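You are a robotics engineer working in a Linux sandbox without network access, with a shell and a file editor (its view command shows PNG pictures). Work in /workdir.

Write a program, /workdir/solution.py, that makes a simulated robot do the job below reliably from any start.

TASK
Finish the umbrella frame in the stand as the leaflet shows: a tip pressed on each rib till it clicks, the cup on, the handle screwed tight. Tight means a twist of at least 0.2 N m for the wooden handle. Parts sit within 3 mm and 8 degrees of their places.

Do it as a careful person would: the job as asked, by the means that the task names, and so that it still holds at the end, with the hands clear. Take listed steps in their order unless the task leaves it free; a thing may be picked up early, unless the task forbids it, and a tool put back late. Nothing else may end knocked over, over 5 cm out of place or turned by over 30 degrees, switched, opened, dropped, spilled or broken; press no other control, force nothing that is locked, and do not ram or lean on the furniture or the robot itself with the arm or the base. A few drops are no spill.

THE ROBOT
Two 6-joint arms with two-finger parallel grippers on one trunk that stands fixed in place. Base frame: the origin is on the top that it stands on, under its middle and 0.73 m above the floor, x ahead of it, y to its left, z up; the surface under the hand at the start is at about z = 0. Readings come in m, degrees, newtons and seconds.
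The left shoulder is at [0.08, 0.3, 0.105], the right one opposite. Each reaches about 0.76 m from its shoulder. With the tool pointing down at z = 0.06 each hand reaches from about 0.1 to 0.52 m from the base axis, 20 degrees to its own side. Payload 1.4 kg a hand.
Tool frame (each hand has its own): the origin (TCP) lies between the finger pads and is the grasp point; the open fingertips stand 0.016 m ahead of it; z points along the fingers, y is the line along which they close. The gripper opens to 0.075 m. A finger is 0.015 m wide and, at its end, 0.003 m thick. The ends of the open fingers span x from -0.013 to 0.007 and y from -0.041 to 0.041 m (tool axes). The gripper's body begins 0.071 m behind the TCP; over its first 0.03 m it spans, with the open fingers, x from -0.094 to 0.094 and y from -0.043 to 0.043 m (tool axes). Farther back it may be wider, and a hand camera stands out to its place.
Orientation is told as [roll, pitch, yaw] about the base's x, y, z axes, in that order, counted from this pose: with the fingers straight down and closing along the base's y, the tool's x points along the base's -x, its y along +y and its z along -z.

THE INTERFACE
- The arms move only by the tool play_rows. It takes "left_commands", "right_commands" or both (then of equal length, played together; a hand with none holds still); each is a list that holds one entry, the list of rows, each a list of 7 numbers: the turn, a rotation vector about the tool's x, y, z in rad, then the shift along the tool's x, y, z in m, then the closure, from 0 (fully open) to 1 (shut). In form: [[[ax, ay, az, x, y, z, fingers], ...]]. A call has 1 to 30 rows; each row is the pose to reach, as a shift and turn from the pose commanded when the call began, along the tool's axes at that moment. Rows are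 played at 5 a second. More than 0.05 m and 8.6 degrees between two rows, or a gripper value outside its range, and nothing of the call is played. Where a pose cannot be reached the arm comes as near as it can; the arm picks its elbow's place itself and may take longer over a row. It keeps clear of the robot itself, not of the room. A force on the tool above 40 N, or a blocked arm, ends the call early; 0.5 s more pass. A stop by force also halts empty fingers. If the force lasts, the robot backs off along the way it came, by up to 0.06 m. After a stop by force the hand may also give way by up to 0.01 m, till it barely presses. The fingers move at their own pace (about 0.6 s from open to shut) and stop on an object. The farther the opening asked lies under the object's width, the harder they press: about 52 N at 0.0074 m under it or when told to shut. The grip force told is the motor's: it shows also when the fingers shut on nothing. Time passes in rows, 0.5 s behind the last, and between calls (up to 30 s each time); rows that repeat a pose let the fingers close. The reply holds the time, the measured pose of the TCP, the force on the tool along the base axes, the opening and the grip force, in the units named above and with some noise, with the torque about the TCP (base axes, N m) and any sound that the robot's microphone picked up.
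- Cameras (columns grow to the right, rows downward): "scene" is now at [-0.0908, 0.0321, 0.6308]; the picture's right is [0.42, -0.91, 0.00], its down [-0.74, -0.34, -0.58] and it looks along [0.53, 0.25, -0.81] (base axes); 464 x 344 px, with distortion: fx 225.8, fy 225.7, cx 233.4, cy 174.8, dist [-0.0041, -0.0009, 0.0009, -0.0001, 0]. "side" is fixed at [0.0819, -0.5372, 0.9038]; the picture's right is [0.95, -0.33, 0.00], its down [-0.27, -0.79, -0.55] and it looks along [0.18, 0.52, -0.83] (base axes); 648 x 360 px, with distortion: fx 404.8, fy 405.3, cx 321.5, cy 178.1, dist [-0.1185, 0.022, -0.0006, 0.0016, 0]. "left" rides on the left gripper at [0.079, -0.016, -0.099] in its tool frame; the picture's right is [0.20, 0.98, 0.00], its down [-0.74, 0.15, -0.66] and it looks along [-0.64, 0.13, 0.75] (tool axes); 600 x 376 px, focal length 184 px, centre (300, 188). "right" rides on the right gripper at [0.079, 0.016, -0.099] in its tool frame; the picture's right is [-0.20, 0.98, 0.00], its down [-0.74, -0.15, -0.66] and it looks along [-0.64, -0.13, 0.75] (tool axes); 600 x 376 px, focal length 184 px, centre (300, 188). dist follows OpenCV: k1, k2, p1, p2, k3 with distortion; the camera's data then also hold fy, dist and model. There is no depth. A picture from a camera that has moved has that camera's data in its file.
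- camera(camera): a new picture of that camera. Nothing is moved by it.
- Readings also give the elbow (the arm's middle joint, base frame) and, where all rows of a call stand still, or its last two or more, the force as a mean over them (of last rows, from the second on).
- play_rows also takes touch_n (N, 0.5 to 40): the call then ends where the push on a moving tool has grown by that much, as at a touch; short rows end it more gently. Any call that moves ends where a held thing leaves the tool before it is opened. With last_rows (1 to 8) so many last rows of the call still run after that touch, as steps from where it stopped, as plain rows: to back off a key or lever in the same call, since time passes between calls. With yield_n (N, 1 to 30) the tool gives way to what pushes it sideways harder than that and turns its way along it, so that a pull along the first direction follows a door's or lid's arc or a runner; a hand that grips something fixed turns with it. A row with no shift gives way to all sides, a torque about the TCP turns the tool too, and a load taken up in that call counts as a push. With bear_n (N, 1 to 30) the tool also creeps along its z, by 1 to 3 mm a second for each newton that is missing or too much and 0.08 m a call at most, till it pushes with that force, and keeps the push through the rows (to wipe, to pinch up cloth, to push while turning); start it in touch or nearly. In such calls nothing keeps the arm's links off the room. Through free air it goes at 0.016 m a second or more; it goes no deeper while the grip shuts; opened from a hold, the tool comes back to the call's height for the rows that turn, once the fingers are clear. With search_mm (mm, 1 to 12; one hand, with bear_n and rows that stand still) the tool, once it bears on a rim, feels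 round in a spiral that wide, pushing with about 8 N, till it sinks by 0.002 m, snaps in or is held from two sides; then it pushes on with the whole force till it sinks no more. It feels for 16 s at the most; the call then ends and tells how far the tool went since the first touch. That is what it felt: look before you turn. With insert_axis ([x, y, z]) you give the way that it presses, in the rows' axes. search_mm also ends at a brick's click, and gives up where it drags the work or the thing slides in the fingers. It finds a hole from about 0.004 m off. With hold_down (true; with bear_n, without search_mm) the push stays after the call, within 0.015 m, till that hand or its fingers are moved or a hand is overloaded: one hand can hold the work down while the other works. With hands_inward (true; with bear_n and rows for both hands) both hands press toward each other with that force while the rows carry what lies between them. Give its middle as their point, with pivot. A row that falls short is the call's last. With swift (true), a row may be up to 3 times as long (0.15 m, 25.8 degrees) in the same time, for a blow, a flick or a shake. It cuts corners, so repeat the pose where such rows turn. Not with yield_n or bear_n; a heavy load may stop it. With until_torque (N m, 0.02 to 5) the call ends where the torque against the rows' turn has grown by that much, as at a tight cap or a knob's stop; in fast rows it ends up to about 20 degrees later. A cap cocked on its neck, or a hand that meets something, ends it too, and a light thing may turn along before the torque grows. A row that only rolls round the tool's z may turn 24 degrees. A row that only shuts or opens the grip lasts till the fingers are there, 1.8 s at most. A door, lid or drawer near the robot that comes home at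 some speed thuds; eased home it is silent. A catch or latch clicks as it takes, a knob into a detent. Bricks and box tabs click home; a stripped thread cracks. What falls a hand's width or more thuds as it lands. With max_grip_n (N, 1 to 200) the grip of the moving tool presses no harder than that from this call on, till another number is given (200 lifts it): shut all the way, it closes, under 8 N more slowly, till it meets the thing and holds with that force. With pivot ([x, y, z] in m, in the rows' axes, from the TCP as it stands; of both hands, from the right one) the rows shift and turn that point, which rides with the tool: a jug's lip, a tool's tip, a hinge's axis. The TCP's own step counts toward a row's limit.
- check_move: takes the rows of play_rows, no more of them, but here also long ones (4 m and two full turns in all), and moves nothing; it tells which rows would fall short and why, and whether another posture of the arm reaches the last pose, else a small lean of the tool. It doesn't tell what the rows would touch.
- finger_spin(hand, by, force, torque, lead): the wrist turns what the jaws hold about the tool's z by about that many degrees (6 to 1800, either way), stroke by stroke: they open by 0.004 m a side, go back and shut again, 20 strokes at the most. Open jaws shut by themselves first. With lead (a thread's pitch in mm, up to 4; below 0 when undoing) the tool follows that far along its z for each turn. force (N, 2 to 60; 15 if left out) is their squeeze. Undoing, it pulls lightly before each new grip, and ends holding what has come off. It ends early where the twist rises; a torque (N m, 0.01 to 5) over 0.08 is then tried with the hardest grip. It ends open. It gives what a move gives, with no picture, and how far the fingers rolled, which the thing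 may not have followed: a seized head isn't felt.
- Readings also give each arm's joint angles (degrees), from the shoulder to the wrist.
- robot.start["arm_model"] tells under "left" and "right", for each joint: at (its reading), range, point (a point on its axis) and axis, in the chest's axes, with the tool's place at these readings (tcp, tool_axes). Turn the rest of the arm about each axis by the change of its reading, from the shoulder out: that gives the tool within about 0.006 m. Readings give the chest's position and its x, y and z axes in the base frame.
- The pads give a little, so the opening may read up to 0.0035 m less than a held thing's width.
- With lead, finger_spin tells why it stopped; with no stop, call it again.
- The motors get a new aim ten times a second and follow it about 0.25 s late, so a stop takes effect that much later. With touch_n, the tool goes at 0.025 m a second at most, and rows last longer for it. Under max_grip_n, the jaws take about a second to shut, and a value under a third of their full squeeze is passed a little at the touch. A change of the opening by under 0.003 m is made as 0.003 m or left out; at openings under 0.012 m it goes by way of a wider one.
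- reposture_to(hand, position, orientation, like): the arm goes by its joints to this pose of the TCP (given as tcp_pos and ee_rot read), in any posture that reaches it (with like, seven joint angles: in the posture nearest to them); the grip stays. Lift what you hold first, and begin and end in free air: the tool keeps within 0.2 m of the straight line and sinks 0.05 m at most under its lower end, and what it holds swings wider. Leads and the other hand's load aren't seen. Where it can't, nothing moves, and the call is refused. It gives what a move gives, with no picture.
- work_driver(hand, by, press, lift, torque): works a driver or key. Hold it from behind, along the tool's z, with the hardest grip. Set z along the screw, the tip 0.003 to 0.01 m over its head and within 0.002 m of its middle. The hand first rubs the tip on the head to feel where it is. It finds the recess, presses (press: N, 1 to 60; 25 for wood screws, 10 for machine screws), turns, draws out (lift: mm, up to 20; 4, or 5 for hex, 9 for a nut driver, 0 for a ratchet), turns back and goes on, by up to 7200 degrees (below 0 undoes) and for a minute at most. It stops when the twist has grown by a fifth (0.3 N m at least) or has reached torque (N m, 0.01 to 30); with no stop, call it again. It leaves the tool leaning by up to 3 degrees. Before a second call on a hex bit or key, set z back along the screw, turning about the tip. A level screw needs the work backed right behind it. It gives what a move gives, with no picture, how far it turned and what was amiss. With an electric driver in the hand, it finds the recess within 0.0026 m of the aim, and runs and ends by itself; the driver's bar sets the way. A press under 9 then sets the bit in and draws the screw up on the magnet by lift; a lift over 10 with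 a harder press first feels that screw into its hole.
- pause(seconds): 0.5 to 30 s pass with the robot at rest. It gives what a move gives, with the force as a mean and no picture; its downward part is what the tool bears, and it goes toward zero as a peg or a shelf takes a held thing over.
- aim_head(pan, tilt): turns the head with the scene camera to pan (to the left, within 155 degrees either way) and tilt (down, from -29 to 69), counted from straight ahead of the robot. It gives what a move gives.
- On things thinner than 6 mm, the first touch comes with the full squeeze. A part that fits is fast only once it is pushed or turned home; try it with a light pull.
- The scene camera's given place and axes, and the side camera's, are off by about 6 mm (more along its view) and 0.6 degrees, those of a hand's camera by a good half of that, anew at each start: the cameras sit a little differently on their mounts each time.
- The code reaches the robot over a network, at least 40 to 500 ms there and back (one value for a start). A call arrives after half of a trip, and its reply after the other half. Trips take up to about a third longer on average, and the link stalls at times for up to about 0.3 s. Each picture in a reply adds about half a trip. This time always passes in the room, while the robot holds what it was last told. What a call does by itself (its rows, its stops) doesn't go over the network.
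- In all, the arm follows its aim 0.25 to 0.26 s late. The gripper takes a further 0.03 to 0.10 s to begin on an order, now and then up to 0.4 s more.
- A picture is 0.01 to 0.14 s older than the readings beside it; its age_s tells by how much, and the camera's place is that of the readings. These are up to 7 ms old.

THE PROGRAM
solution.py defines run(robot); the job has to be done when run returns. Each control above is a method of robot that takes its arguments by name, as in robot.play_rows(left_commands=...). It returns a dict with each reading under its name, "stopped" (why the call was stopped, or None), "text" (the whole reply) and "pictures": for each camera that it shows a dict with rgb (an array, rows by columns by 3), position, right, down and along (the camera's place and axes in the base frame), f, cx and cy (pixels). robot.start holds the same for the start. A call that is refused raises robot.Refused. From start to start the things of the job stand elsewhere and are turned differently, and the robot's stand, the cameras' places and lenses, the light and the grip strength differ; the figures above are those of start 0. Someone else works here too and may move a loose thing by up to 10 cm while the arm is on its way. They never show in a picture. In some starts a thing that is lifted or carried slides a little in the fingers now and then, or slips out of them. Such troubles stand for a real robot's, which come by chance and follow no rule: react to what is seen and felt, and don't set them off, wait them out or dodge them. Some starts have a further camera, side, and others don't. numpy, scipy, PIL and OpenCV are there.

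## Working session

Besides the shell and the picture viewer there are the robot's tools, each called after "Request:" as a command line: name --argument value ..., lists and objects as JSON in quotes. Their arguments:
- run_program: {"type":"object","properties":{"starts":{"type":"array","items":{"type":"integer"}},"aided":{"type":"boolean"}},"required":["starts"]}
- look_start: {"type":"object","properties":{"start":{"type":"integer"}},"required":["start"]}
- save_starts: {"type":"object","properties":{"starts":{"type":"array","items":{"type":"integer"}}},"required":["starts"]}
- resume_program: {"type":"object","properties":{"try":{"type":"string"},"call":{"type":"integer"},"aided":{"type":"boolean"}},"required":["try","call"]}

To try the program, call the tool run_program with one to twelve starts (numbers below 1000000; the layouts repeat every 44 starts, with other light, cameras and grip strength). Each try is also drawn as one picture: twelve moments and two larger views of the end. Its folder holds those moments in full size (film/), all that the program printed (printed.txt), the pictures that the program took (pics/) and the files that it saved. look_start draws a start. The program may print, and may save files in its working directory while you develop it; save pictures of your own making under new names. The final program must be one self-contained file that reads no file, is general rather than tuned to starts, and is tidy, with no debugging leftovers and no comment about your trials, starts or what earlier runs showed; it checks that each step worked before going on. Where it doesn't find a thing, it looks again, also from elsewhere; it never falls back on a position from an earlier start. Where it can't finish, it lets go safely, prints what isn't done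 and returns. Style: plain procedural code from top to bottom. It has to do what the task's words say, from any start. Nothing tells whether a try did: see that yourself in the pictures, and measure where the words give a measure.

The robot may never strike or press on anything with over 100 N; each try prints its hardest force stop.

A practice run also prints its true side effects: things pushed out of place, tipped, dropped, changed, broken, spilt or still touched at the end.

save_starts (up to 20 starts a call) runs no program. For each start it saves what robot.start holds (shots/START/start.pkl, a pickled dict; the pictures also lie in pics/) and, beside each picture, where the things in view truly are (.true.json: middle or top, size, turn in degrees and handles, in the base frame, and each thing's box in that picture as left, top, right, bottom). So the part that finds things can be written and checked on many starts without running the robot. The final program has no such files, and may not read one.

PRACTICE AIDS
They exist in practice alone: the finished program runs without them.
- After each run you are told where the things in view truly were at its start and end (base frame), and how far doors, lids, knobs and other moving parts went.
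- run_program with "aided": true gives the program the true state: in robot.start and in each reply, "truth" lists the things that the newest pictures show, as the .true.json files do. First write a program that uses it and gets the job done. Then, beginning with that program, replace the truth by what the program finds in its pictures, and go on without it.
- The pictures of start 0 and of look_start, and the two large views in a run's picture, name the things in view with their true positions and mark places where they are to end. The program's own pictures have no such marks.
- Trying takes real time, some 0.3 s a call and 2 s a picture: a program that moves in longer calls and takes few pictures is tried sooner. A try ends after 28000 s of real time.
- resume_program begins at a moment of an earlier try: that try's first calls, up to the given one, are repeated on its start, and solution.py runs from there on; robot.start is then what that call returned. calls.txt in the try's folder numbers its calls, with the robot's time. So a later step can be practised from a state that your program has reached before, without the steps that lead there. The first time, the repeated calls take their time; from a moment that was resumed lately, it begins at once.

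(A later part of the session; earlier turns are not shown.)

```bash
cd /workdir && cat src/60_plan* src/65_pick*
```

```text
# ---------------------------------------------------------------- choosing grasps and poses

PAD_POINT = np.array([-0.001, 0.0, 0.006])
APPROACH, HOVER = 0.04, 0.016
SKEWS = (-13, 13, -27, 27, -40, 40, 77, 90, 103)
# Shift of the part on the pads, spare opening, clearance of the fingers and merit: from a roomy grasp to a tight one.
GRASPS = ((0.0, 0.02, 0.004, 1.0), (0.0, 0.012, 0.003, 0.8), (0.0, 0.008, 0.0015, 0.5), (0.003, 0.006, 0.0008, 0.25), (0.0, 0.0045, 0.0002, 0.15))


def comfort(side, q, opening, room, held=None, fingers=True):
    """How far a pose is from obstacles and from the joints' ends: 1 at best, under 0 where it can't be taken."""
    free = (slack(q) - 3 * DEG) / (15 * DEG)
    return free if free < 0 else min(1.0, free, (clearance(side, q, opening, room, held, fingers) - 0.003) / 0.012)


def is_standing(part):
    return part["axis"][2] > 0.75


def grasp_axes(part, skew):
    """Tool axes for taking a part, each with how much it is to be preferred; skew turns the jaws from square across it."""
    axis = part["axis"]
    if abs(axis[2]) > 0.75:
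        tilt = turn_onto(UP, axis * np.sign(axis[2]))
        return [(tilt @ rz(yaw * DEG) @ rx(skew * DEG) @ tool_axes(0, lean * DEG), 1 - abs(lean - 28) / 150)
                for yaw in range(0, 360, 15) for lean in (-30, -15, 0, 18, 28, 40) if abs(skew) < 20]
    tilt = turn_onto(heading(yaw_of(axis)), axis) if abs(skew) > 60 else np.eye(3)
    return [(tilt @ rz(yaw_of(axis) + flip + skew * DEG) @ rx(roll * DEG) @ tool_axes(0, lean * DEG), 1 - abs(lean + 5) / 150 - abs(roll) / 50)
            for flip in (0, math.pi) for lean in range(-35, 46, 10) for roll in ((0, -12, 12, -24, 24) if abs(skew) < 20 else (0,))]


def grasp_with(part, R, room):
    """The pose with these axes that has the part between the pads and the fingers clear of what is under and around it."""
    by_ends = abs(part["axis"] @ R[:, 1]) > 0.9
    for pad, spare, margin, merit in GRASPS:
        p = (middle_of(part) if by_ends else grip_point(part)) - R @ (PAD_POINT + [pad, 0, 0])
        x, y, z, r = part_balls(in_tool(part, p, R)).T
        between = (x - r < 0.007) & (x + r > -0.015) & (z - r < 0.016)
        low, high = (y - r)[between].min(), (y + r)[between].max()
        p, opening = p + R[:, 1] * (low + high) / 2, min(high - low + spare, WIDEST)
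        balls = np.vstack([fingers_at(p, R, opening), fingers_at(p, R, high - low - 0.002)])
        rise = (support_under(balls[:, :3], balls[:, 3] + margin) + balls[:, 3] - balls[:, 2]).max()
        x, _, z = PAD_POINT + [pad, 0, 0] - R[2] * max(rise, 0)
        balls[:, 2] += max(rise, 0)
        if z < 0.0135 and z - 0.0175 < x < 0.0045 and min(gap(balls, room), apart(balls, BODY)) > margin:
            return dict(p=p + UP * max(rise, 0), R=R, opening=opening, touches=rise > -0.001, merit=merit)
    return None


def picks(part, skews=(0,), arms=tuple(SIGN)):
    """The ways in which the arms can pick a part up."""
    around, room, found = obstacles(part, floor=False), obstacles(part), []
    for skew, R, liking in [(skew, *axes) for skew in skews for axes in grasp_axes(part, skew)]:
        sides = [side for side in arms if slack(joints_for(side, grip_point(part), R)) > 0]
        grasp = sides and grasp_with(part, R, around)
        for side in sides if grasp else ():
            low = comfort(side, joints_for(side, grasp["p"], R), grasp["opening"], room, fingers=False)
            for back in (UP, unit(UP * 0.3 - R[:, 2])) if low > 0 else ():
                high = comfort(side, joints_for(side, grasp["p"] + back * APPROACH, R), grasp["opening"], room)
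                if high > 0 and gap(fingers_at(grasp["p"] + back * 0.015, R, grasp["opening"]), around) > 0:
                    failures = sum(s == side and norm(p - grasp["p"]) < 0.015 and norm(rotvec(axes.T @ R)) < 17 * DEG
                                   for s, p, axes in WORLD["failed"])
                    merit = liking * (1 - abs(math.sin(2 * skew * DEG)) * 0.6) * (0.1 + min(low, high, grasp["merit"])) * 0.3 ** failures
                    found.append(dict(grasp, part=part, side=side, back=back, skew=skew, merit=merit))
                    break
    return found


def lean_of(held):
    """How far the tool leans when it holds this part upright."""
    return math.atan2(-held["axis"][0], -held["axis"][2])


def over(held, target, yaw, height):
    """The tool pose that holds a part upright on a target's axis, its lower end at this height."""
    R = tool_axes(yaw, lean_of(held))
    R = turn_onto(R @ held["axis"], UP) @ R
    return top_of(target) * [1, 1, 0] + UP * height - R @ held["base"], R


def installs(side, held, target):
    """The headings under which an arm can put what it holds onto a target, with their merits, the best first."""
    shape, room, found = SHAPES[held["kind"]], obstacles(target), []
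    for yaw in np.radians(np.arange(0, 360, 12)):
        low, high = (joints_for(side, *over(held, target, yaw, z)) for z in (shape["seat"], top_of(target)[2] + APPROACH))
        if min(slack(low), slack(high)) > 0:
            merit = min(comfort(side, q, shape["grip"][1] + 0.012, room) for q in (low, high))
            if merit > 0 and held["kind"] == "tip":
                pressed = bearing(side, low, grip_point(held), -26 * UP)
                merit = min(merit, 0.5 + slack(pressed) / (20 * DEG), 0.5 + apart(arm_balls(side, pressed, 0.0)[:HAND_BALLS + 8], BODY) / 0.04)
            if merit > 0:
                found.append((merit + 0.2 * min(slack(low), 0.6) - 0.1 * abs(low[4] - math.pi / 2) * min(merit, 1), yaw))
    return sorted(found, reverse=True)


def install_merit(side, held, target):
    """The best merit of installing a part that is held about like this."""
    step = round(lean_of(held) / (10 * DEG))
    key = (side, held["kind"], step, target, len(WORLD["tipped"]))
    if key not in WORLD["installs"]:
        axis = tool_axes(0, step * 10 * DEG)[2]
        typical = dict(held, axis=axis, base=PAD_POINT + [0, 0, 0.003] - axis * SHAPES[held["kind"]]["grip"][0])
        WORLD["installs"][key] = max([0.0] + [merit for merit, _ in installs(side, typical, target)])
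    return WORLD["installs"][key]


def open_targets(kind):
    """Where a part may go next: the first four tips go on neighbouring ribs."""
    if kind != "tip":
        return ["stud"]
    done = WORLD["tipped"]
    return [k for k in range(8) if k not in done and (not 0 < len(done) < 4 or {(k - 1) % 8, (k + 1) % 8} & done)]


def hardness(target):
    """How hard it would be to put the tips that lie on the table onto a rib; they are held from the side."""
    held = dict(kind="tip", axis=tool_axes(0, 80 * DEG)[2])
    ease = [install_merit("left" if part["base"][1] > -0.05 else "right", held, target) for part in WORLD["parts"]
            if part["kind"] == "tip" and not is_standing(part) and target != "stud"]
    return 1 - float(np.minimum(ease, 1).mean()) if ease else 0.0


def direct_merit(pick):
    """How good a pick is for taking its part straight to the frame; 0 where that can't be done."""
    held = in_tool(pick["part"], pick["p"], pick["R"])
    return (abs(pick["skew"]) < 20) * pick["merit"] * min(1.0, max(install_merit(pick["side"], held, target) for target in open_targets(held["kind"])))


def choose(parts, sides):
    """The best pick among these parts: one that leads straight to the frame if there is a fair one, and standing parts first."""
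    found = []
    for part in parts:
        for skews in ((0,), SKEWS):
            options = [dict(pick, value=max(direct_merit(pick), 0.2 * pick["merit"])) for pick in picks(part, skews, sides)]
            found += options
            if any(pick["value"] > 0.5 for pick in options):
                break
    return max(found, default=None, key=lambda pick: pick["value"] * (1 + 3 * is_standing(pick["part"])) * min(1.0, pick["part"]["score"] / 0.4) ** 4)


def set_downs(side, held, picked):
    """Tool poses that lay the held part on a free spot of the table about as it was picked, with their merits, the best first."""
    axis, room, found = picked @ held["axis"], obstacles(), []
    level = turn_onto(axis, UP * np.sign(axis[2]) if abs(axis[2]) > 0.75 else unit(axis * [1, 1, 0])) @ picked
    for _ in range(600):
        spot, R = np.array([RANDOM.uniform(0.12, 0.55), RANDOM.uniform(-0.42, 0.42), 0.0]), rz(RANDOM.uniform(0, 2 * math.pi)) @ level
        if support_under(spot, 0.055) == 0 and gap(np.array([[*spot[:2], 0.06, 0.05]]), room) > 0:
            p = spot - R @ middle_of(held) + UP * resting(held["kind"], R @ held["axis"], spot[None])[0]
            merit = min(comfort(side, joints_for(side, p + UP * z, R), 0.05, room, fingers=False) for z in (0.005, APPROACH))
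            if merit > 0.2:
                found.append((merit - 0.5 * norm(spot - tool(side)[0]), p, R))
    found = sorted(found, key=lambda f: -f[0])[:40]
    return sorted(((0.1 * merit + max([0.0, *map(direct_merit, picks(in_world(held, p, R)))]), p, R) for merit, p, R in found), key=lambda f: -f[0])


def watch_merit(side, q, target, points):
    """How well this arm's camera would see points of what the other hand holds, across that hand's own view."""
    other = OTHER[side]
    (p, R), (p2, R2) = true_pose(side, q), tool(other)
    eye, own_eye = p + R @ ARM[side]["mount"][0], p2 + R2 @ ARM[other]["mount"][0]
    arms = np.vstack([arm_balls(s, joints, 0.0)[FINGER_BALLS:] for s, joints in ((side, q), (other, joints_now(other)))])
    hands = {side: (p, R, WIDEST), other: (p2, R2, LINK["reply"][other + "_grip_width"])}
    view = dict(ARM[side]["lens"], p=eye, R=R @ ARM[side]["mount"][1], arms=arms, hands=hands, target=target)
    cross = norm(np.cross(unit((points[0] - eye) * [1, 1, 0]), unit((points[0] - own_eye) * [1, 1, 0])))
    stand = visible(view, stand_sites(eye - WORLD["stand"])[::4, :3] * 1.0 + WORLD["stand"] + unit(eye - WORLD["stand"]) * 0.02).mean()
    return visible(view, points).mean() ** 2 * min(1.0, stand / 0.6) ** 2 * (0.3 + 0.7 * cross) * 0.16 / max(norm(points[0] - eye), 0.16)


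def watch_poses(side, target, points):
    """Joint values from which an arm can watch these points and leaves the other room to press, with their merits, the best first."""
    other, here = OTHER[side], joints_now(side)
    solids, balls = obstacles(arm=other)
    pressing = [arm_balls(other, bearing(other, joints_now(other), 0 * UP, -force * UP), 0.0)[:HAND_BALLS + 2] for force in (0, 7, 14)]
    room, found = (solids, np.vstack([balls, np.vstack(pressing) + [0, 0, -0.015, 0.008]])), []
    if ARM[side]["opening"] == WIDEST and clearance(side, here, WIDEST, room) > 0.01:
        found.append((1.2 * watch_merit(side, here, target, points), here))
    for bearing_to, far, rise, aside, lean in itertools.product(np.radians(np.arange(0, 360, 20)), (0.15, 0.19, 0.24), (0.2, 0.5),
                                                                (-0.6, 0, 0.6), (0.55, 0.85)):
        R = tool_axes(bearing_to + aside, lean)
        eye = points[0] - far * (math.cos(rise) * heading(bearing_to) - math.sin(rise) * UP)
        q = joints_for(side, eye - R @ ARM[side]["mount"][0], R)
        if slack(q) > 5 * DEG and clearance(side, q, WIDEST, room) > 0.014:
            found.append((watch_merit(side, q, target, points), q))
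    return sorted(found, key=lambda f: -f[0])


# ---------------------------------------------------------------- picking up and setting down

def still_held(side):
    """Whether the fingers hold anything; if not, the part counts as lost."""
    if ARM[side]["held"] and LINK["reply"][side + "_grip_width"] < 0.003:
        log("   LOST", side, mm(tool(side)[0]))  #dbg
        ARM[side]["held"], WORLD["lost"] = None, tool(side)[0]
        calibrate(side)
    return ARM[side]["held"] is not None


def look_again(side, part):
    """A part's place, corrected by a picture from the hand that is to take it; None if it isn't there."""
    view = look(side)
    across = level_grid((-0.01, -0.01), (0.0101, 0.0101), 0.001).reshape(-1, 3) @ turn_onto(UP, middle_of(part) - view["p"]).T
    found, scores = track([view], [part], across, (0.002, 0.002, 0.02, 0.1))
    log("      again", show(found), np.round(scores, 2), round(shows(view, found), 2), "moved", mm(grip_point(found) - grip_point(part)))  #dbg
    return found if scores[0] > 0.08 and shows(view, found) > 0.2 else None


def come_down(side, p, pick):
    """Lowers the tool onto a place; where it is to touch the table there, the touch gives the table's true height."""
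    R, back, touches = pick["R"], pick["back"], pick["touches"]
    if not (slide(side, p + back * 0.024, R) and settle(side, p + back * 0.012, R, 0.001, 4, back)
            and creep(side, p - tool(side)[0] - UP * 0.006 * touches)):
        return False
    short = tool(side)[0][2] - p[2]
    log("      come down", touches, mm(tool(side)[0] - p), LINK["reply"][side + "_wrist_force"])  #dbg
    if touches and short > -0.004:
        if short < 0.006:
            ARM[side]["cal"][8] -= short
        return creep(side, UP * 0.8 * (0.006 + short))
    return True


def close_on(pick):
    """Brings the fingers round a part, checks by a picture that it is between the pads, and shuts them; returns what they hold."""
    side, R, offset = pick["side"], pick["R"], pick["p"] - grip_point(pick["part"])
    part = look_again(side, pick["part"])
    for allowed in np.array([0.0025, 0.003, 0.004]) * (1 if pick["part"]["kind"] == "tip" else 1.5):
        part = part and come_down(side, grip_point(part) + offset, pick) and look_again(side, part)
        if not part:
            break
        miss = (tool(side)[0] - offset - grip_point(part)) @ R
        log("      between: miss", mm(miss))  #dbg
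        if max(math.hypot(miss[0], miss[2]), abs(miss[1])) < allowed:
            held = dict(squared(in_tool(part, *tool(side))), sure=is_standing(part))
            return held if grip(side, 0.0, max_grip_n=20 if part["kind"] == "cup" else 200) > 0.004 else None
        slide(side, tool(side)[0] + pick["back"] * 0.018, R)
    return None


def squared(held, turn=0.0):
    """A part as the shut pads set it, in their middle and square to them, and turned by an angle between them."""
    if abs(held["axis"][1]) > 0.9:
        return held
    axis = ry(turn) @ unit(np.clip(held["axis"], [-1, -0.04, -1], [1, 0.04, 1]))
    return dict(held, axis=axis, base=grip_point(held) * [1, 0, 1] - axis * SHAPES[held["kind"]]["grip"][0])


def pick_up(pick):
    """Takes a part and lifts it; tells whether the hand then holds it."""
    side, arm = pick["side"], ARM[pick["side"]]
    start, low = (joints_for(side, pick["p"] + pick["back"] * far, pick["R"]) for far in (APPROACH, 0))
    if not travel(side, start, pick["opening"], [low]):
        return False
    arm["held"], arm["picked"] = close_on(pick), pick["R"]
    if arm["held"]:
        WORLD["parts"] = [part for part in WORLD["parts"] if part is not pick["part"]]
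    elif arm["opening"] == 0:
        grip(side, pick["opening"])
    p, R = tool(side)
    if p[2] < pick["p"][2] + 0.01:
        slide(side, p + UP * 0.014, R)
    slide(side, pick["p"] + pick["back"] * APPROACH, R)
    calibrate(side)
    return still_held(side)


def set_down(side):
    """Lays the held part on a free spot of the table and lets go; tells whether the hand is then empty."""
    arm = ARM[side]
    for merit, p, R in set_downs(side, arm["held"], arm["picked"])[:6]:
        log("   SET DOWN", side, round(merit, 2), mm(p))  #dbg
        if travel(side, joints_for(side, p + UP * APPROACH, R), then=[joints_for(side, p, R)]) and still_held(side):
            slide(side, p + UP * 0.012, R)
            creep(side, UP * (p[2] - tool(side)[0][2] - 0.007))
            if still_held(side):
                WORLD["parts"].append(dict(in_world(arm["held"], p, R), score=0.7))
                arm["held"] = None
                grip(side, min(WIDEST, LINK["reply"][side + "_grip_width"] + 0.018))
                slide(side, p + UP * APPROACH, R)
        if not still_held(side):
            return True
    return False
```

```bash
cd /workdir && cat src/70_fit* src/80_screw* src/90_run*; cat dev/sm; cat dev/lg
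```

```text
# ---------------------------------------------------------------- putting parts on the frame

def watch(side, target, elsewhere=False):
    """Brings this arm's camera to where it sees the lower end of what the other hand holds."""
    part = in_world(ARM[OTHER[side]]["held"], *tool(OTHER[side]))
    points = np.array([point_of(part, h) - UP * drop for h in (0.001, 0.007) for drop in (0.012, 0.006)])
    options = [(merit, q, norm(true_pose(side, q)[0] - tool(side)[0])) for merit, q in watch_poses(side, target, points)]
    options = [(merit, q, far) for merit, q, far in options if far > 0.05 or not elsewhere]
    log("   watch", side, [round(float(o[0]), 2) for o in options[:3]], len(options))  #dbg
    return any(far < 0.001 or travel(side, q, WIDEST, make_room=False) for merit, q, far in options[:4])


def measure_held(side, target, afresh):
    """Measures with both hands' cameras, against the stand, where the held part is; tells whether both saw it.
    Its axis is measured only afresh, and counts for little where it is known well from the pick."""
    own, other, held = look_at_stand(side), look_at_stand(OTHER[side]), ARM[side]["held"]
    if not other:
        return False
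    for view in filter(None, (own, other) if afresh else ()):
        learn_from(view)
    own = own or look(side)
    p, R = own["tool"]
    hand = {side: (p, R, LINK["reply"][side + "_grip_width"])}
    views = [dict(view, target=target, hands=view["hands"] | hand) for view in (own, other)]
    turns, reach, tilt = (np.radians(np.arange(-32, 33, 8)), 0.007, 0.1) if afresh else ([0.0], 0.004, 0.03)
    shifts = level_grid((-reach, -reach), (reach * 1.01, reach * 1.01), 0.001).reshape(-1, 3)[:, [0, 2, 1]] @ R.T
    part, scores = track(views, [in_world(squared(held, turn), p, R) for turn in turns], shifts, (0.004, 0.004, tilt, tilt))
    log("   held", mm(part["base"] - top_of(target)), part["axis"], np.round(scores, 2), "in tool", mm(grip_point(in_tool(part, *tool(side)))), round(lean_of(in_tool(part, *tool(side))) / DEG), "| true", truth_error(part))  #dbg
    if scores[0] < 0.06 or scores[1] < 0.12:
        return False
    seen, entry = in_tool(part, *tool(side)), SHAPES[part["kind"]]["mouth"] + 0.003
    share = afresh * (0.2 if held["sure"] and angle_between(seen["axis"], held["axis"]) < 12 * DEG else 1.0)
    axis = unit(held["axis"] + share * (seen["axis"] - held["axis"]))
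    held.update(axis=axis, base=point_of(seen, entry) - entry * axis)
    return True


def hover(side):
    """Brings the held part over one of its open places; returns that place and the hand's heading, or None."""
    held = ARM[side]["held"]
    options = [(min(merit, 0.7) + 0.1 * merit + 0.5 * hardness(target), target, yaw) for target in open_targets(held["kind"])
               for merit, yaw in installs(side, held, target)[:3]]
    for merit, target, yaw in sorted(options, key=lambda option: -option[0])[:5]:
        top = top_of(target)[2]
        high, low = (joints_for(side, *over(held, target, yaw, z)) for z in (top + APPROACH, SHAPES[held["kind"]]["seat"]))
        log("   hover", side, target, round(merit, 2), "yaw", round(yaw / DEG), "lean", round(lean_of(held) / DEG), np.round(np.degrees(high)))  #dbg
        arrived = travel(side, high, then=[low]) and slide(side, *over(held, target, yaw, top + HOVER), step=0.006)
        if not still_held(side):
            break
        if arrived:
            return target, yaw
    return None


def line_up(side, target, yaw):
    """Sets the held part upright just over its place, as the cameras confirm; tells whether that worked."""
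    held, top, afresh = ARM[side]["held"], top_of(target), True
    shape = SHAPES[held["kind"]]
    for attempt in range(8):
        if not measure_held(side, target, afresh):
            afresh = True
            if attempt > 4 or not still_held(side) or not watch(OTHER[side], target, elsewhere=attempt > 0):
                return False
            continue
        part = in_world(held, *tool(side))
        miss, upright = point_of(part, shape["mouth"]) - top, part["axis"][2] > math.cos(3 * DEG)
        if norm(miss[:2]) < 0.0006 + 0.0001 * attempt and 0 < miss[2] < 0.008 and upright:
            return True
        p, R = over(held, target, yaw, top[2] + 0.0045 - shape["mouth"])
        if comfort(side, joints_for(side, *over(held, target, yaw, shape["seat"])), 0.0, obstacles(target)) < -0.1:
            return False
        if not ((upright or slide(side, p + UP * 0.012, R)) and settle(side, p, R, 0.0005)):
            return False
        afresh = part["axis"][2] < math.cos(10 * DEG)
    return False


def height_of(side):
    return in_world(ARM[side]["held"], *tool(side))["base"][2]


def bear_down(side, line, force, sway=0.0):
    """Pushes the held part with a force down the vertical through a tool pose, swaying it to all sides with another."""
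    held, (p, R) = ARM[side]["held"], line
    q = joints_for(side, np.r_[p[:2], tool(side)[0][2]], R)
    aside = [sway * heading(k * math.pi / 6) for k in range(14 if sway else 0)] + [0 * UP] * 3
    points = [bearing(side, q, grip_point(held), push - force * UP) for push in aside]
    if force > 10 and not is_parked(OTHER[side]) and not reachable(side, through(side, points)):
        ease_off(side)
        park(OTHER[side])
    play(side, through(side, points, step=0.02, turn=5 * DEG))
    part = in_world(held, *tool(side))  #dbg
    log("      bear", force, sway, mm(part["base"] - [*(p + R @ held["base"])[:2], 0]), LINK["reply"].get(side + "_mean force"), LINK["reply"][side + "_grip_width"], "| true", truth_error(part))  #dbg


def ease_off(side):
    play(side, through(side, [joints_now(side)] * 2))


def rise(side):
    p, R = tool(side)
    slide(side, p + UP * 0.028, R, step=0.008)


def seen_below(side, target, height):
    """Whether the cameras see the held part on its rib or the stud, with its lower end under a height."""
    if not (still_held(side) and measure_held(side, target, False)):
        return False
    part = in_world(ARM[side]["held"], *tool(side))
    return part["base"][2] < height and norm((point_of(part, SHAPES[part["kind"]]["mouth"] + 0.002) - top_of(target))[:2]) < 0.0022


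def slip_on(side, target, yaw):
    """Lowers the held part over the end of its rib or the stud; tells whether it has caught."""
    kind = ARM[side]["held"]["kind"]
    for attempt in range(4):
        if not line_up(side, target, yaw):
            return False
        line, aim = tool(side), height_of(side)
        while aim > SHAPES[kind]["caught"] - 0.008 and height_of(side) - aim < 0.005 and creep(side, -UP * 0.006):
            aim -= 0.006
        for force in (4, 8) if kind == "tip" else ():
            bear_down(side, line, force)
        if seen_below(side, target, SHAPES[kind]["caught"]):
            return True
        log("   NOT CAUGHT")  #dbg
        ease_off(side)
        rise(side)
        if not still_held(side):
            break
        ARM[side]["held"]["sure"] = False
    return False


def press_home(side, target):
    """Presses the held tip down its rib, harder and harder till it clicks; tells whether it is home."""
    line, LINK["heard"] = tool(side), ""
    for force, sway in ((14, 0), (18, 0), (18, 4), (23, 5), (29, 6)):
        bear_down(side, line, force, sway)
        if "snap" in LINK["heard"] or "click" in LINK["heard"]:
            ease_off(side)
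            return True
        if not still_held(side) or norm((tool(side)[0] - line[0])[:2]) > 0.009:
            break
    ease_off(side)
    return seen_below(side, target, SHAPES["tip"]["seat"] + 0.001)


def sits(view, kind, target):
    """How far above its seat a view shows a part on the frame, and how clearly."""
    shifts = np.outer(np.arange(-0.002, 0.014, 0.001), UP)
    part, scores = track([dict(view, target=target)], [seated(kind, target)], shifts, (0.0004, 0.003, 0.02, 0.02))
    log("   sits", view["camera"], kind, target, mm(part["base"] - seated(kind, target)["base"]), np.round(scores, 2), "| true", truth_error(part))  #dbg
    return part["base"][2] - SHAPES[kind]["seat"], scores[0]


def fit(side, target, yaw):
    """Puts the held part on the frame and lets go; tells whether it is there."""
    kind = ARM[side]["held"]["kind"]
    for attempt in range(3):
        if not slip_on(side, target, yaw):
            return False
        if kind != "tip" or press_home(side, target):
            break
        rise(side)
        if not still_held(side) or attempt == 2:
            return False
        ARM[side]["held"]["sure"] = False
    ease_off(side)
    ARM[side]["held"] = None
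    grip(side, SHAPES[kind]["grip"][1] + 0.018)
    rise(side)
    views = (look_at_stand(each) for each in (OTHER[side], side))
    if not any(sits(view, kind, target)[1] > 0.2 for view in views if view):
        WORLD["lost"] = top_of(target)
        return False
    if kind == "tip":
        WORLD["tipped"].add(target)
    else:
        WORLD["on stud"].append(kind)
    return True


# ---------------------------------------------------------------- screwing the handle tight

# The torque readings include up to 0.15 N m of the joints' friction, so they have to show well over the 0.2 N m asked for.
TIGHT, TIGHT_ENOUGH = 0.46, 0.36


def round_handle(side, lean, yaws):
    """Joint values that keep the pads on either side of the handle under these headings of the hand."""
    axis = tool_axes(0, lean)[2]
    held = dict(kind="handle", axis=axis, base=PAD_POINT / 2 - axis * SHAPES["handle"]["grip"][0])
    return [joints_for(side, *over(held, "stud", yaw, SHAPES["handle"]["seat"] + 0.004)) for yaw in yaws]


def stroke_plans():
    """Arm, lean and first and last heading for turning the handle, the best first: a long stroke with a steep hand."""
    room, plans = obstacles("stud"), []
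    for side, lean in itertools.product(SIGN, np.radians([30, 35, 40, 45, 55, 65, 75])):
        yaws = yaw_of(WORLD["stand"] - arm_base(side)) + np.radians(np.arange(50, -51, -5))
        free = [comfort(side, q, WIDEST, room) > 0.2 for q in round_handle(side, lean, yaws)]
        runs = [[yaw for yaw, _ in run] for is_free, run in itertools.groupby(zip(yaws, free), lambda pair: pair[1]) if is_free]
        plans += [(run[0] - run[-1] - 1.5 * lean, side, lean, run[0], run[-1]) for run in runs if len(run) > 6]
    return [plan[1:] for plan in sorted(plans, reverse=True)]


def swing(side, lean, start, end, **options):
    """Swings the hand round the handle from one heading to another; tells whether it got there."""
    points = led(side, round_handle(side, lean, np.linspace(start, end, 2 + int(abs(end - start) / (7 * DEG)))))[1::2]
    return play(side, through(side, points + points[-1:]), **options)


def stroke(side, lean, start, end):
    """Turns the handle clockwise, in small steps once it resists; tells the greatest twist that was felt, or None for empty fingers."""
    if grip(side, 0.0, max_grip_n=30) < 0.02:
        return None
    yaw = end if swing(side, lean, start, end, until_torque=0.15) else end + angle_between(tool(side)[1][:, 1], heading(end + math.pi / 2))
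    twist = LINK["reply"][side + "_moment"][2]
    log("   stroke", round((start - yaw) / DEG), twist, LINK["reply"][side + "_grip_width"], truth("handle", UP))  #dbg
    while yaw > end + 3 * DEG and twist < TIGHT and swing(side, lean, yaw, yaw - 3 * DEG, max_grip_n=200):
        yaw, twist = yaw - 3 * DEG, max(twist, LINK["reply"][side + "_moment"][2])
        log("      step", LINK["reply"][side + "_moment"], truth("handle", UP))  #dbg
    ease_off(side)
    grip(side, 0.056)
    anchor(side)
    swing(side, lean, yaw, start)
    return twist


def screw_tight():
    """Screws the handle down stroke by stroke; tells whether it is tight."""
    for side, lean, start, end in stroke_plans()[:6]:
        log("SCREW", side, round(lean / DEG), round(start / DEG), round(end / DEG))  #dbg
        middle = (start + end) / 2
        sweep = round_handle(side, lean, (middle, start, middle, end))
        p, R = true_pose(side, sweep[0])
        away = p - 0.04 * heading(middle) - UP * 0.005
        if not (park(OTHER[side]) and slack(joints_for(side, away, R)) > 0 and travel(side, joints_for(side, away, R), WIDEST, sweep)):
            continue
        twists = []
        if slide(side, p, R) and swing(side, lean, middle, start):
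            while len(twists) * (start - end) < 7 * 2 * math.pi and not is_tight(twists):
                twist = stroke(side, lean, start, end)
                if twist is None:
                    break
                twists.append(twist)
        grip(side, WIDEST)
        swing(side, lean, start, middle)
        slide(side, away, R)
        view = look_at_stand(side)
        if is_tight(twists) and (not view or sits(view, "handle", "stud")[0] < 0.0025):
            print("Handle tightened; the twist read %.2f N m." % max(twists))
            return True
    return False


def is_tight(twists):
    """Whether the last stroke reached the full twist, or the last two enough of it before the pads slipped."""
    return bool(twists) and twists[-1] >= TIGHT or len(twists) > 1 and min(twists[-2:]) >= TIGHT_ENOUGH


# ---------------------------------------------------------------- the job

def fetch(kind):
    """Gets a part of this kind into a hand; returns that hand, or None."""
    for attempt in range(12):
        plan = "lost" not in WORLD and choose([part for part in WORLD["parts"] if part["kind"] == kind], SIGN)
        if not plan:
            if not search(kind, WORLD.pop("lost", None)):
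                return None
            continue
        log("PLAN", show(plan["part"]), plan["side"], "value %.2f" % plan["value"])  #dbg
        part = inspect(plan["side"], plan["part"])
        pick = part and choose([part], [plan["side"]])
        if pick and (pick["value"] > 0.5 * plan["value"] or attempt % 3 == 2):
            log("PICK", show(pick["part"]), pick["side"], "merit %.2f direct %.2f" % (pick["merit"], direct_merit(pick)), "skew", pick["skew"], "lean", round(lean_of(in_tool(pick["part"], pick["p"], pick["R"])) / DEG), "open", mm(pick["opening"]), "back", pick["back"][2] == 1)  #dbg
            if pick_up(pick):
                return pick["side"]
            WORLD["failed"].append((pick["side"], pick["p"], pick["R"]))
    return None


def mount(kind):
    """Fetches a part of this kind and fits it on the frame; tells whether that worked."""
    for attempt in range(6):
        side = fetch(kind)
        if side is None:
            return False
        for _ in range(2):
            place = still_held(side) and hover(side)
            if place and watch(OTHER[side], place[0]) and fit(side, *place):
                log("=== MOUNTED", kind, place[0])  #dbg
                return True
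        if still_held(side) and not set_down(side):
            return False
    return False


def let_go():
    """Lays down whatever is still in a hand and takes both arms out of the way."""
    for side in SIGN:
        if still_held(side):
            set_down(side)
    for side in (*SIGN, *SIGN):
        if "leaflet" in WORLD:
            park(side)


def assemble():
    """Does the leaflet's steps in their order; returns what is left undone."""
    if not get_ready():
        return "everything, as the stand wasn't made out"
    while len(WORLD["tipped"]) < COUNT["tip"]:
        if not mount("tip"):
            return "%d of the tips, the cup and the handle" % (COUNT["tip"] - len(WORLD["tipped"]))
    if not mount("cup"):
        return "the cup and the handle"
    if not mount("handle"):
        return "the handle"
    return None if screw_tight() else "screwing the handle tight"


def run(robot):
    begin(robot)
    try:
        undone = assemble()
        print("Not done: %s." % undone if undone else "The frame is finished.")
    except Exception:  #dbg
        import traceback; log(traceback.format_exc()); print("CRASH")  #dbg
    finally:
        let_go()
        dump()  #dbg
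#!/bin/bash
# usage: sm RUN START [from] [to] : key events
sed -n '/recentre/,$p' /workdir/runs/$1_start$2/log.txt | grep -E "${P:-PICK|===|LOST|SEARCH|SET DOWN|NOT CAUGHT|hover|NO WAY|SCREW|Trace|Error|CHECK|REFUSED}" | awk -v a=${3:-0} -v b=${4:-99999} '{n=substr($1,2)+0} n>=a && n<=b' | sed -e 's/  */ /g' -e 's/score /s/; s/ fit / f/; s/merit /m/; s/direct /d/; s/would fall short: //; s/; it does with.*//; s/ (1 is at the shoulder)//' | cut -c1-${W:-150}
#!/bin/bash
# usage: lg RUN START [pattern-to-exclude]
sed -n '/recentre/,$p' /workdir/runs/$1_start$2/log.txt | grep -v -E "${3:-refine|  part |locate|board}" | cut -c1-${W:-200}
```

Request:
run_program --starts '[3,4,5,6]' --aided true

```text
start 3: the program ran to its end; ended at 648 s after 363 calls; force stops 0; side effects: none; picture: runs/033_start3/film.png
truly, at the start (base frame, m): silver tip cup middle [0.272, -0.12, 0.008], turned -99.0 degrees; red rib tip middle [0.433, 0.142, 0.005], turned -36.0 degrees; red rib tip middle [0.233, 0.08, 0.005], turned -54.0 degrees; red rib tip middle [0.362, 0.1, 0.026], turned -90.0 degrees; red rib tip middle [0.362, 0.04, 0.026], turned -90.0 degrees; red rib tip middle [0.412, 0.1, 0.026], turned -90.0 degrees; red rib tip middle [0.412, 0.04, 0.026], turned -90.0 degrees; red rib tip middle [0.376, -0.211, 0.005], turned 130.0 degrees; red rib tip middle [0.556, -0.096, 0.005], turned 157.0 degrees; wooden handle middle [0.456, -0.288, 0.015], turned -50.0 degrees; handle board middle [0.372, -0.333, 0.012], turned -100.0 degrees; frame stand middle [0.387, -0.13, 0.105], turned -90.0 degrees; tipping leaflet middle [0.616, -0.39, 0.133], turned -86.0 degrees; tip board middle [0.387, 0.07, 0.01], turned -90.0 degrees
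truly, at the end (base frame, m): silver tip cup middle [0.272, -0.12, 0.008], turned -99.0 degrees; red rib tip middle [0.433, 0.142, 0.005], turned -41.0 degrees; red rib tip middle [0.233, 0.08, 0.005], turned -54.0 degrees; red rib tip middle [0.345, -0.088, 0.186], turned -138.0 degrees; red rib tip middle [0.43, -0.087, 0.186], turned -54.0 degrees; red rib tip middle [0.387, -0.07, 0.186], turned -138.0 degrees; red rib tip middle [0.349, 0.207, 0.014], turned -70.0 degrees; red rib tip middle [0.376, -0.211, 0.005], turned 130.0 degrees; red rib tip middle [0.556, -0.096, 0.005], turned 157.0 degrees; wooden handle middle [0.456, -0.288, 0.015], turned -50.0 degrees
Not done: 5 of the tips, the cup and the handle.

start 4: the program ran to its end; ended at 1141 s after 726 calls; force stops 0; side effects: none; picture: runs/033_start4/film.png
truly, at the start (base frame, m): silver tip cup middle [0.248, -0.193, 0.008], turned -122.0 degrees; red rib tip middle [0.471, 0.076, 0.005], turned 14.0 degrees; red rib tip middle [0.342, 0.255, 0.005], turned -138.0 degrees; red rib tip middle [0.312, 0.2, 0.026], turned -90.0 degrees; red rib tip middle [0.312, 0.14, 0.026], turned -90.0 degrees; red rib tip middle [0.362, 0.2, 0.026], turned -90.0 degrees; red rib tip middle [0.362, 0.14, 0.026], turned -90.0 degrees; red rib tip middle [0.305, 0.172, 0.017], turned 33.0 degrees; red rib tip middle [0.136, 0.139, 0.005], turned 175.0 degrees; wooden handle middle [0.361, -0.188, 0.027], turned 164.0 degrees; handle board middle [0.339, -0.22, 0.012], turned -105.0 degrees; tipping leaflet middle [0.561, -0.31, 0.133], turned -84.0 degrees; tip board middle [0.337, 0.17, 0.01], turned -90.0 degrees; frame stand middle [0.337, -0.03, 0.105], turned -90.0 degrees
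truly, at the end (base frame, m): silver tip cup middle [0.336, -0.032, 0.186], turned -141.0 degrees; red rib tip middle [0.376, -0.076, 0.186], turned -170.0 degrees; red rib tip middle [0.291, -0.072, 0.186], turned -141.0 degrees; red rib tip middle [0.395, -0.034, 0.186], turned -158.0 degrees; red rib tip middle [0.295, 0.013, 0.186], turned -140.0 degrees; red rib tip middle [0.379, 0.009, 0.186], turned -128.0 degrees; red rib tip middle [0.338, 0.028, 0.186], turned -129.0 degrees; red rib tip middle [0.333, -0.092, 0.186], turned 136.0 degrees; red rib tip middle [0.275, -0.029, 0.186], turned 139.0 degrees; wooden handle middle [0.335, -0.032, 0.225], turned -147.0 degrees
Handle tightened; the twist read 0.52 N m.
The frame is finished.

start 5: the program ran to its end; ended at 1288 s after 666 calls; force stops 0; side effects: none; picture: runs/033_start5/film.png
truly, at the start (base frame, m): silver tip cup middle [0.191, -0.079, 0.008], turned -13.0 degrees; red rib tip middle [0.37, 0.351, 0.005], turned -122.0 degrees; red rib tip middle [0.246, 0.066, 0.005], turned -2.0 degrees; red rib tip middle [0.312, 0.3, 0.026], turned -90.0 degrees; red rib tip middle [0.312, 0.24, 0.026], turned -90.0 degrees; red rib tip middle [0.362, 0.3, 0.026], turned -90.0 degrees; red rib tip middle [0.362, 0.24, 0.026], turned -90.0 degrees; red rib tip middle [0.499, 0.213, 0.005], turned 129.0 degrees; wooden handle middle [0.281, -0.031, 0.015], turned 153.0 degrees; tip board middle [0.337, 0.27, 0.01], turned -90.0 degrees; tipping leaflet middle [0.559, -0.177, 0.133], turned -85.0 degrees; handle board middle [0.351, -0.133, 0.012], turned -91.0 degrees; frame stand middle [0.337, 0.07, 0.105], turned -90.0 degrees
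truly, at the end (base frame, m): silver tip cup middle [0.337, 0.07, 0.186], turned 4.0 degrees; red rib tip middle [0.294, 0.028, 0.186], turned -86.0 degrees; red rib tip middle [0.277, 0.07, 0.186], turned -123.0 degrees; red rib tip middle [0.379, 0.027, 0.186], turned -126.0 degrees; red rib tip middle [0.337, 0.01, 0.186], turned -138.0 degrees; red rib tip middle [0.38, 0.112, 0.186], turned -159.0 degrees; red rib tip middle [0.397, 0.07, 0.186], turned -141.0 degrees; red rib tip middle [0.295, 0.113, 0.186], turned 154.0 degrees; red rib tip middle [0.337, 0.13, 0.186], turned 112.0 degrees; wooden handle middle [0.337, 0.07, 0.225], turned -156.0 degrees
Handle tightened; the twist read 0.52 N m.
The frame is finished.

start 6: the program ran to its end; ended at 1470 s after 801 calls; force stops 0; side effects: none; picture: runs/033_start6/film.png
truly, at the start (base frame, m): silver tip cup middle [0.423, -0.174, 0.008], turned 56.0 degrees; red rib tip middle [0.538, 0.293, 0.005], turned -47.0 degrees; red rib tip middle [0.149, 0.181, 0.005], turned 99.0 degrees; red rib tip middle [0.362, 0.2, 0.026], turned -90.0 degrees; red rib tip middle [0.362, 0.14, 0.026], turned -90.0 degrees; red rib tip middle [0.412, 0.2, 0.026], turned -90.0 degrees; red rib tip middle [0.412, 0.14, 0.026], turned -90.0 degrees; red rib tip middle [0.306, 0.319, 0.005], turned 175.0 degrees; red rib tip middle [0.295, 0.03, 0.005], turned -55.0 degrees; wooden handle middle [0.281, -0.244, 0.015], turned 98.0 degrees; handle board middle [0.394, -0.234, 0.012], turned -93.0 degrees; tip board middle [0.387, 0.17, 0.01], turned -90.0 degrees; tipping leaflet middle [0.606, -0.306, 0.133], turned -90.0 degrees; frame stand middle [0.387, -0.03, 0.105], turned -90.0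 degrees
truly, at the end (base frame, m): silver tip cup middle [0.387, -0.03, 0.186], turned 15.0 degrees; red rib tip middle [0.447, -0.03, 0.186], turned 98.0 degrees; red rib tip middle [0.387, -0.09, 0.186], turned 84.0 degrees; red rib tip middle [0.327, -0.03, 0.186], turned -48.0 degrees; red rib tip middle [0.345, 0.013, 0.186], turned -34.0 degrees; red rib tip middle [0.387, 0.03, 0.186], turned -37.0 degrees; red rib tip middle [0.429, 0.012, 0.186], turned -127.0 degrees; red rib tip middle [0.344, -0.072, 0.186], turned 139.0 degrees; red rib tip middle [0.429, -0.072, 0.186], turned -90.0 degrees; wooden handle middle [0.387, -0.03, 0.225], turned -162.0 degrees
Handle tightened; the twist read 0.53 N m.
The frame is finished.
```

```bash
cd /workdir && mkdir -p dev/bak/033 && cp src/* dev/bak/033/ && P="PLAN|PICK|===|LOST|SEARCH|SET DOWN|NOT CAUGHT|hover|NO WAY|SCREW|Trace|Error|CHECK|REFUSED" dev/sm 033 3; tail -1 runs/033_start*/log.txt
```

```text
[42 52s] PLAN tip [366. 100. 26.] yaw 0 tilt 0 s0.78 f0.00 err [ 0.5 0.7 -0.5] 0 left value 1.01
[45 70s] PICK tip [363. 101. 25.] yaw 159 tilt 0 s0.77 f0.39 err [-2.1 0.9 -0.7] 0 left m1.01 d1.01 skew 0 lean 40 open 31.6 back True
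[61 95s] hover left 3 0.81 yaw 312 lean 40 [54. 26. 49. 64. 93. 3.]
[94 139s] === MOUNTED tip 3
[94 139s] PLAN tip [422. 98. 17.] yaw -17 tilt 87 s0.75 f0.43 err [ 6.2 -1.8 -8.9] 0 left value 0.95
[97 144s] PICK tip [412. 101. 25.] yaw 155 tilt 1 s0.79 f0.37 err [-3.3 1.7 -0.7] 0 left m1.01 d0.57 skew 0 lean 40 open 31.6 back True
[113 168s] hover left 2 0.56 yaw 312 lean 39 [48. 33. 37. 70. 90. -2.]
[140 203s] === MOUNTED tip 2
[140 203s] PLAN tip [362. 42. 25.] yaw 112 tilt 1 s0.79 f0.36 err [-3.2 2.2 -0.8] 0 right value 1.01
[145 214s] PICK tip [364. 41. 25.] yaw -172 tilt 0 s0.76 f0.44 err [-1. 1.5 -0.6] 0 right m1.01 d1.01 skew 0 lean 40 open 31.6 back True
[161 238s] hover right 1 1.04 yaw 36 lean 40 [29. 13. 68. 61. 88. -4.]
[204 302s] === MOUNTED tip 1
[204 302s] PLAN tip [425. 42. 17.] yaw 3 tilt 86 s0.75 f0.47 err [ 9.6 2.6 -8.7] 0 left value 0.95
[209 311s] PLAN tip [413. 41. 25.] yaw 159 tilt 1 s0.78 f0.36 err [-2.6 1.3 -0.7] 0 right value 1.01
[214 324s] PLAN tip [427. 42. 17.] yaw 5 tilt 86 s0.63 f0.42 err [11.4 2.5 -8.8] 0 left value 0.95
[219 338s] PICK tip [412. 40. 25.] yaw 114 tilt 1 s0.76 f0.37 err [-3.5 0.6 -0.7] 0 left m1.10 d0.00 skew 0 lean 28 open 31.6 back True
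[229 352s] SET DOWN left 1.1 [338.2 195.6 26.1]
[235 365s] PLAN tip [340. 192. 14.] yaw 106 tilt 0 s0.70 f0.00 err [-0.4 -3. -0.5] 0 right value 1.01
[240 378s] PLAN tip [350. 212. 5.] yaw 56 tilt 86 s0.72 f0.36 err [ 9.2 17.7 -8.8] 0 left value 1.10
[245 390s] PLAN tip [339. 194. 13.] yaw 135 tilt 0 s0.75 f0.34 err [-1.5 -0.5 -0.7] 0 right value 1.01
[250 403s] PICK tip [349. 214. 5.] yaw 55 tilt 86 s0.70 f0.35 err [ 8.6 19.4 -8.8] 0 right m0.39 d0.00 skew -13 lean 122 open 33.4 back False
[254 407s] PLAN tip [349. 214. 5.] yaw 55 tilt 86 s0.70 f0.35 err [ 8.6 19.4 -8.8] 0 left value 1.10
[260 420s] PLAN tip [338. 196. 13.] yaw -115 tilt 1 s0.79 f0.36 err [-2.9 1. -0.7] 0 right value 1.01
[265 432s] PLAN tip [350. 214. 5.] yaw 55 tilt 86 s0.71 f0.38 err [ 9.4 18.8 -8.8] 0 left value 1.10
[270 444s] PICK tip [339. 195. 13.] yaw 144 tilt 1 s0.76 f0.36 err [-1.6 0.2 -0.7] 0 left m1.10 d0.00 skew 0 lean 28 open 31.6 back True
[282 463s] SET DOWN left 1.11 [347.3 206.9 27.1]
[288 476s] PLAN tip [352. 205. 14.] yaw -154 tilt 0 s0.70 f0.00 err [-0.3 -1.3 -0.5] 0 right value 1.01
[291 483s] SEARCH tip [0.3521 0.2054 0.0135]
[300 500s] PLAN tip [351. 208. 14.] yaw 0 tilt 0 s0.74 f0.00 err [-0.9 1.7 -0.5] 0 right value 1.01
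[306 516s] SEARCH tip [0.3514 0.2084 0.0135]
[313 528s] PLAN tip [351. 207. 14.] yaw 0 tilt 0 s0.72 f0.00 err [-1.5 -0.1 -0.5] 0 right value 1.01
[318 543s] SEARCH tip [0.3508 0.2066 0.0135]
[325 555s] PLAN tip [351. 208. 14.] yaw 0 tilt 0 s0.73 f0.00 err [-0.9 1.7 -0.5] 0 right value 1.01
[330 570s] SEARCH tip [0.3514 0.2084 0.0135]
[337 584s] PLAN tip [351. 205. 14.] yaw 0 tilt 0 s0.65 f0.00 err [-1.5 -1.3 -0.5] 0 right value 1.01
[342 600s] SEARCH tip [0.3508 0.2054 0.0135]
[349 613s] PLAN tip [351. 208. 14.] yaw 0 tilt 0 s0.74 f0.00 err [-0.9 1.7 -0.5] 0 right value 1.01
[354 628s] SEARCH tip [0.3514 0.2084 0.0135]tail: option used in invalid context -- 1
```

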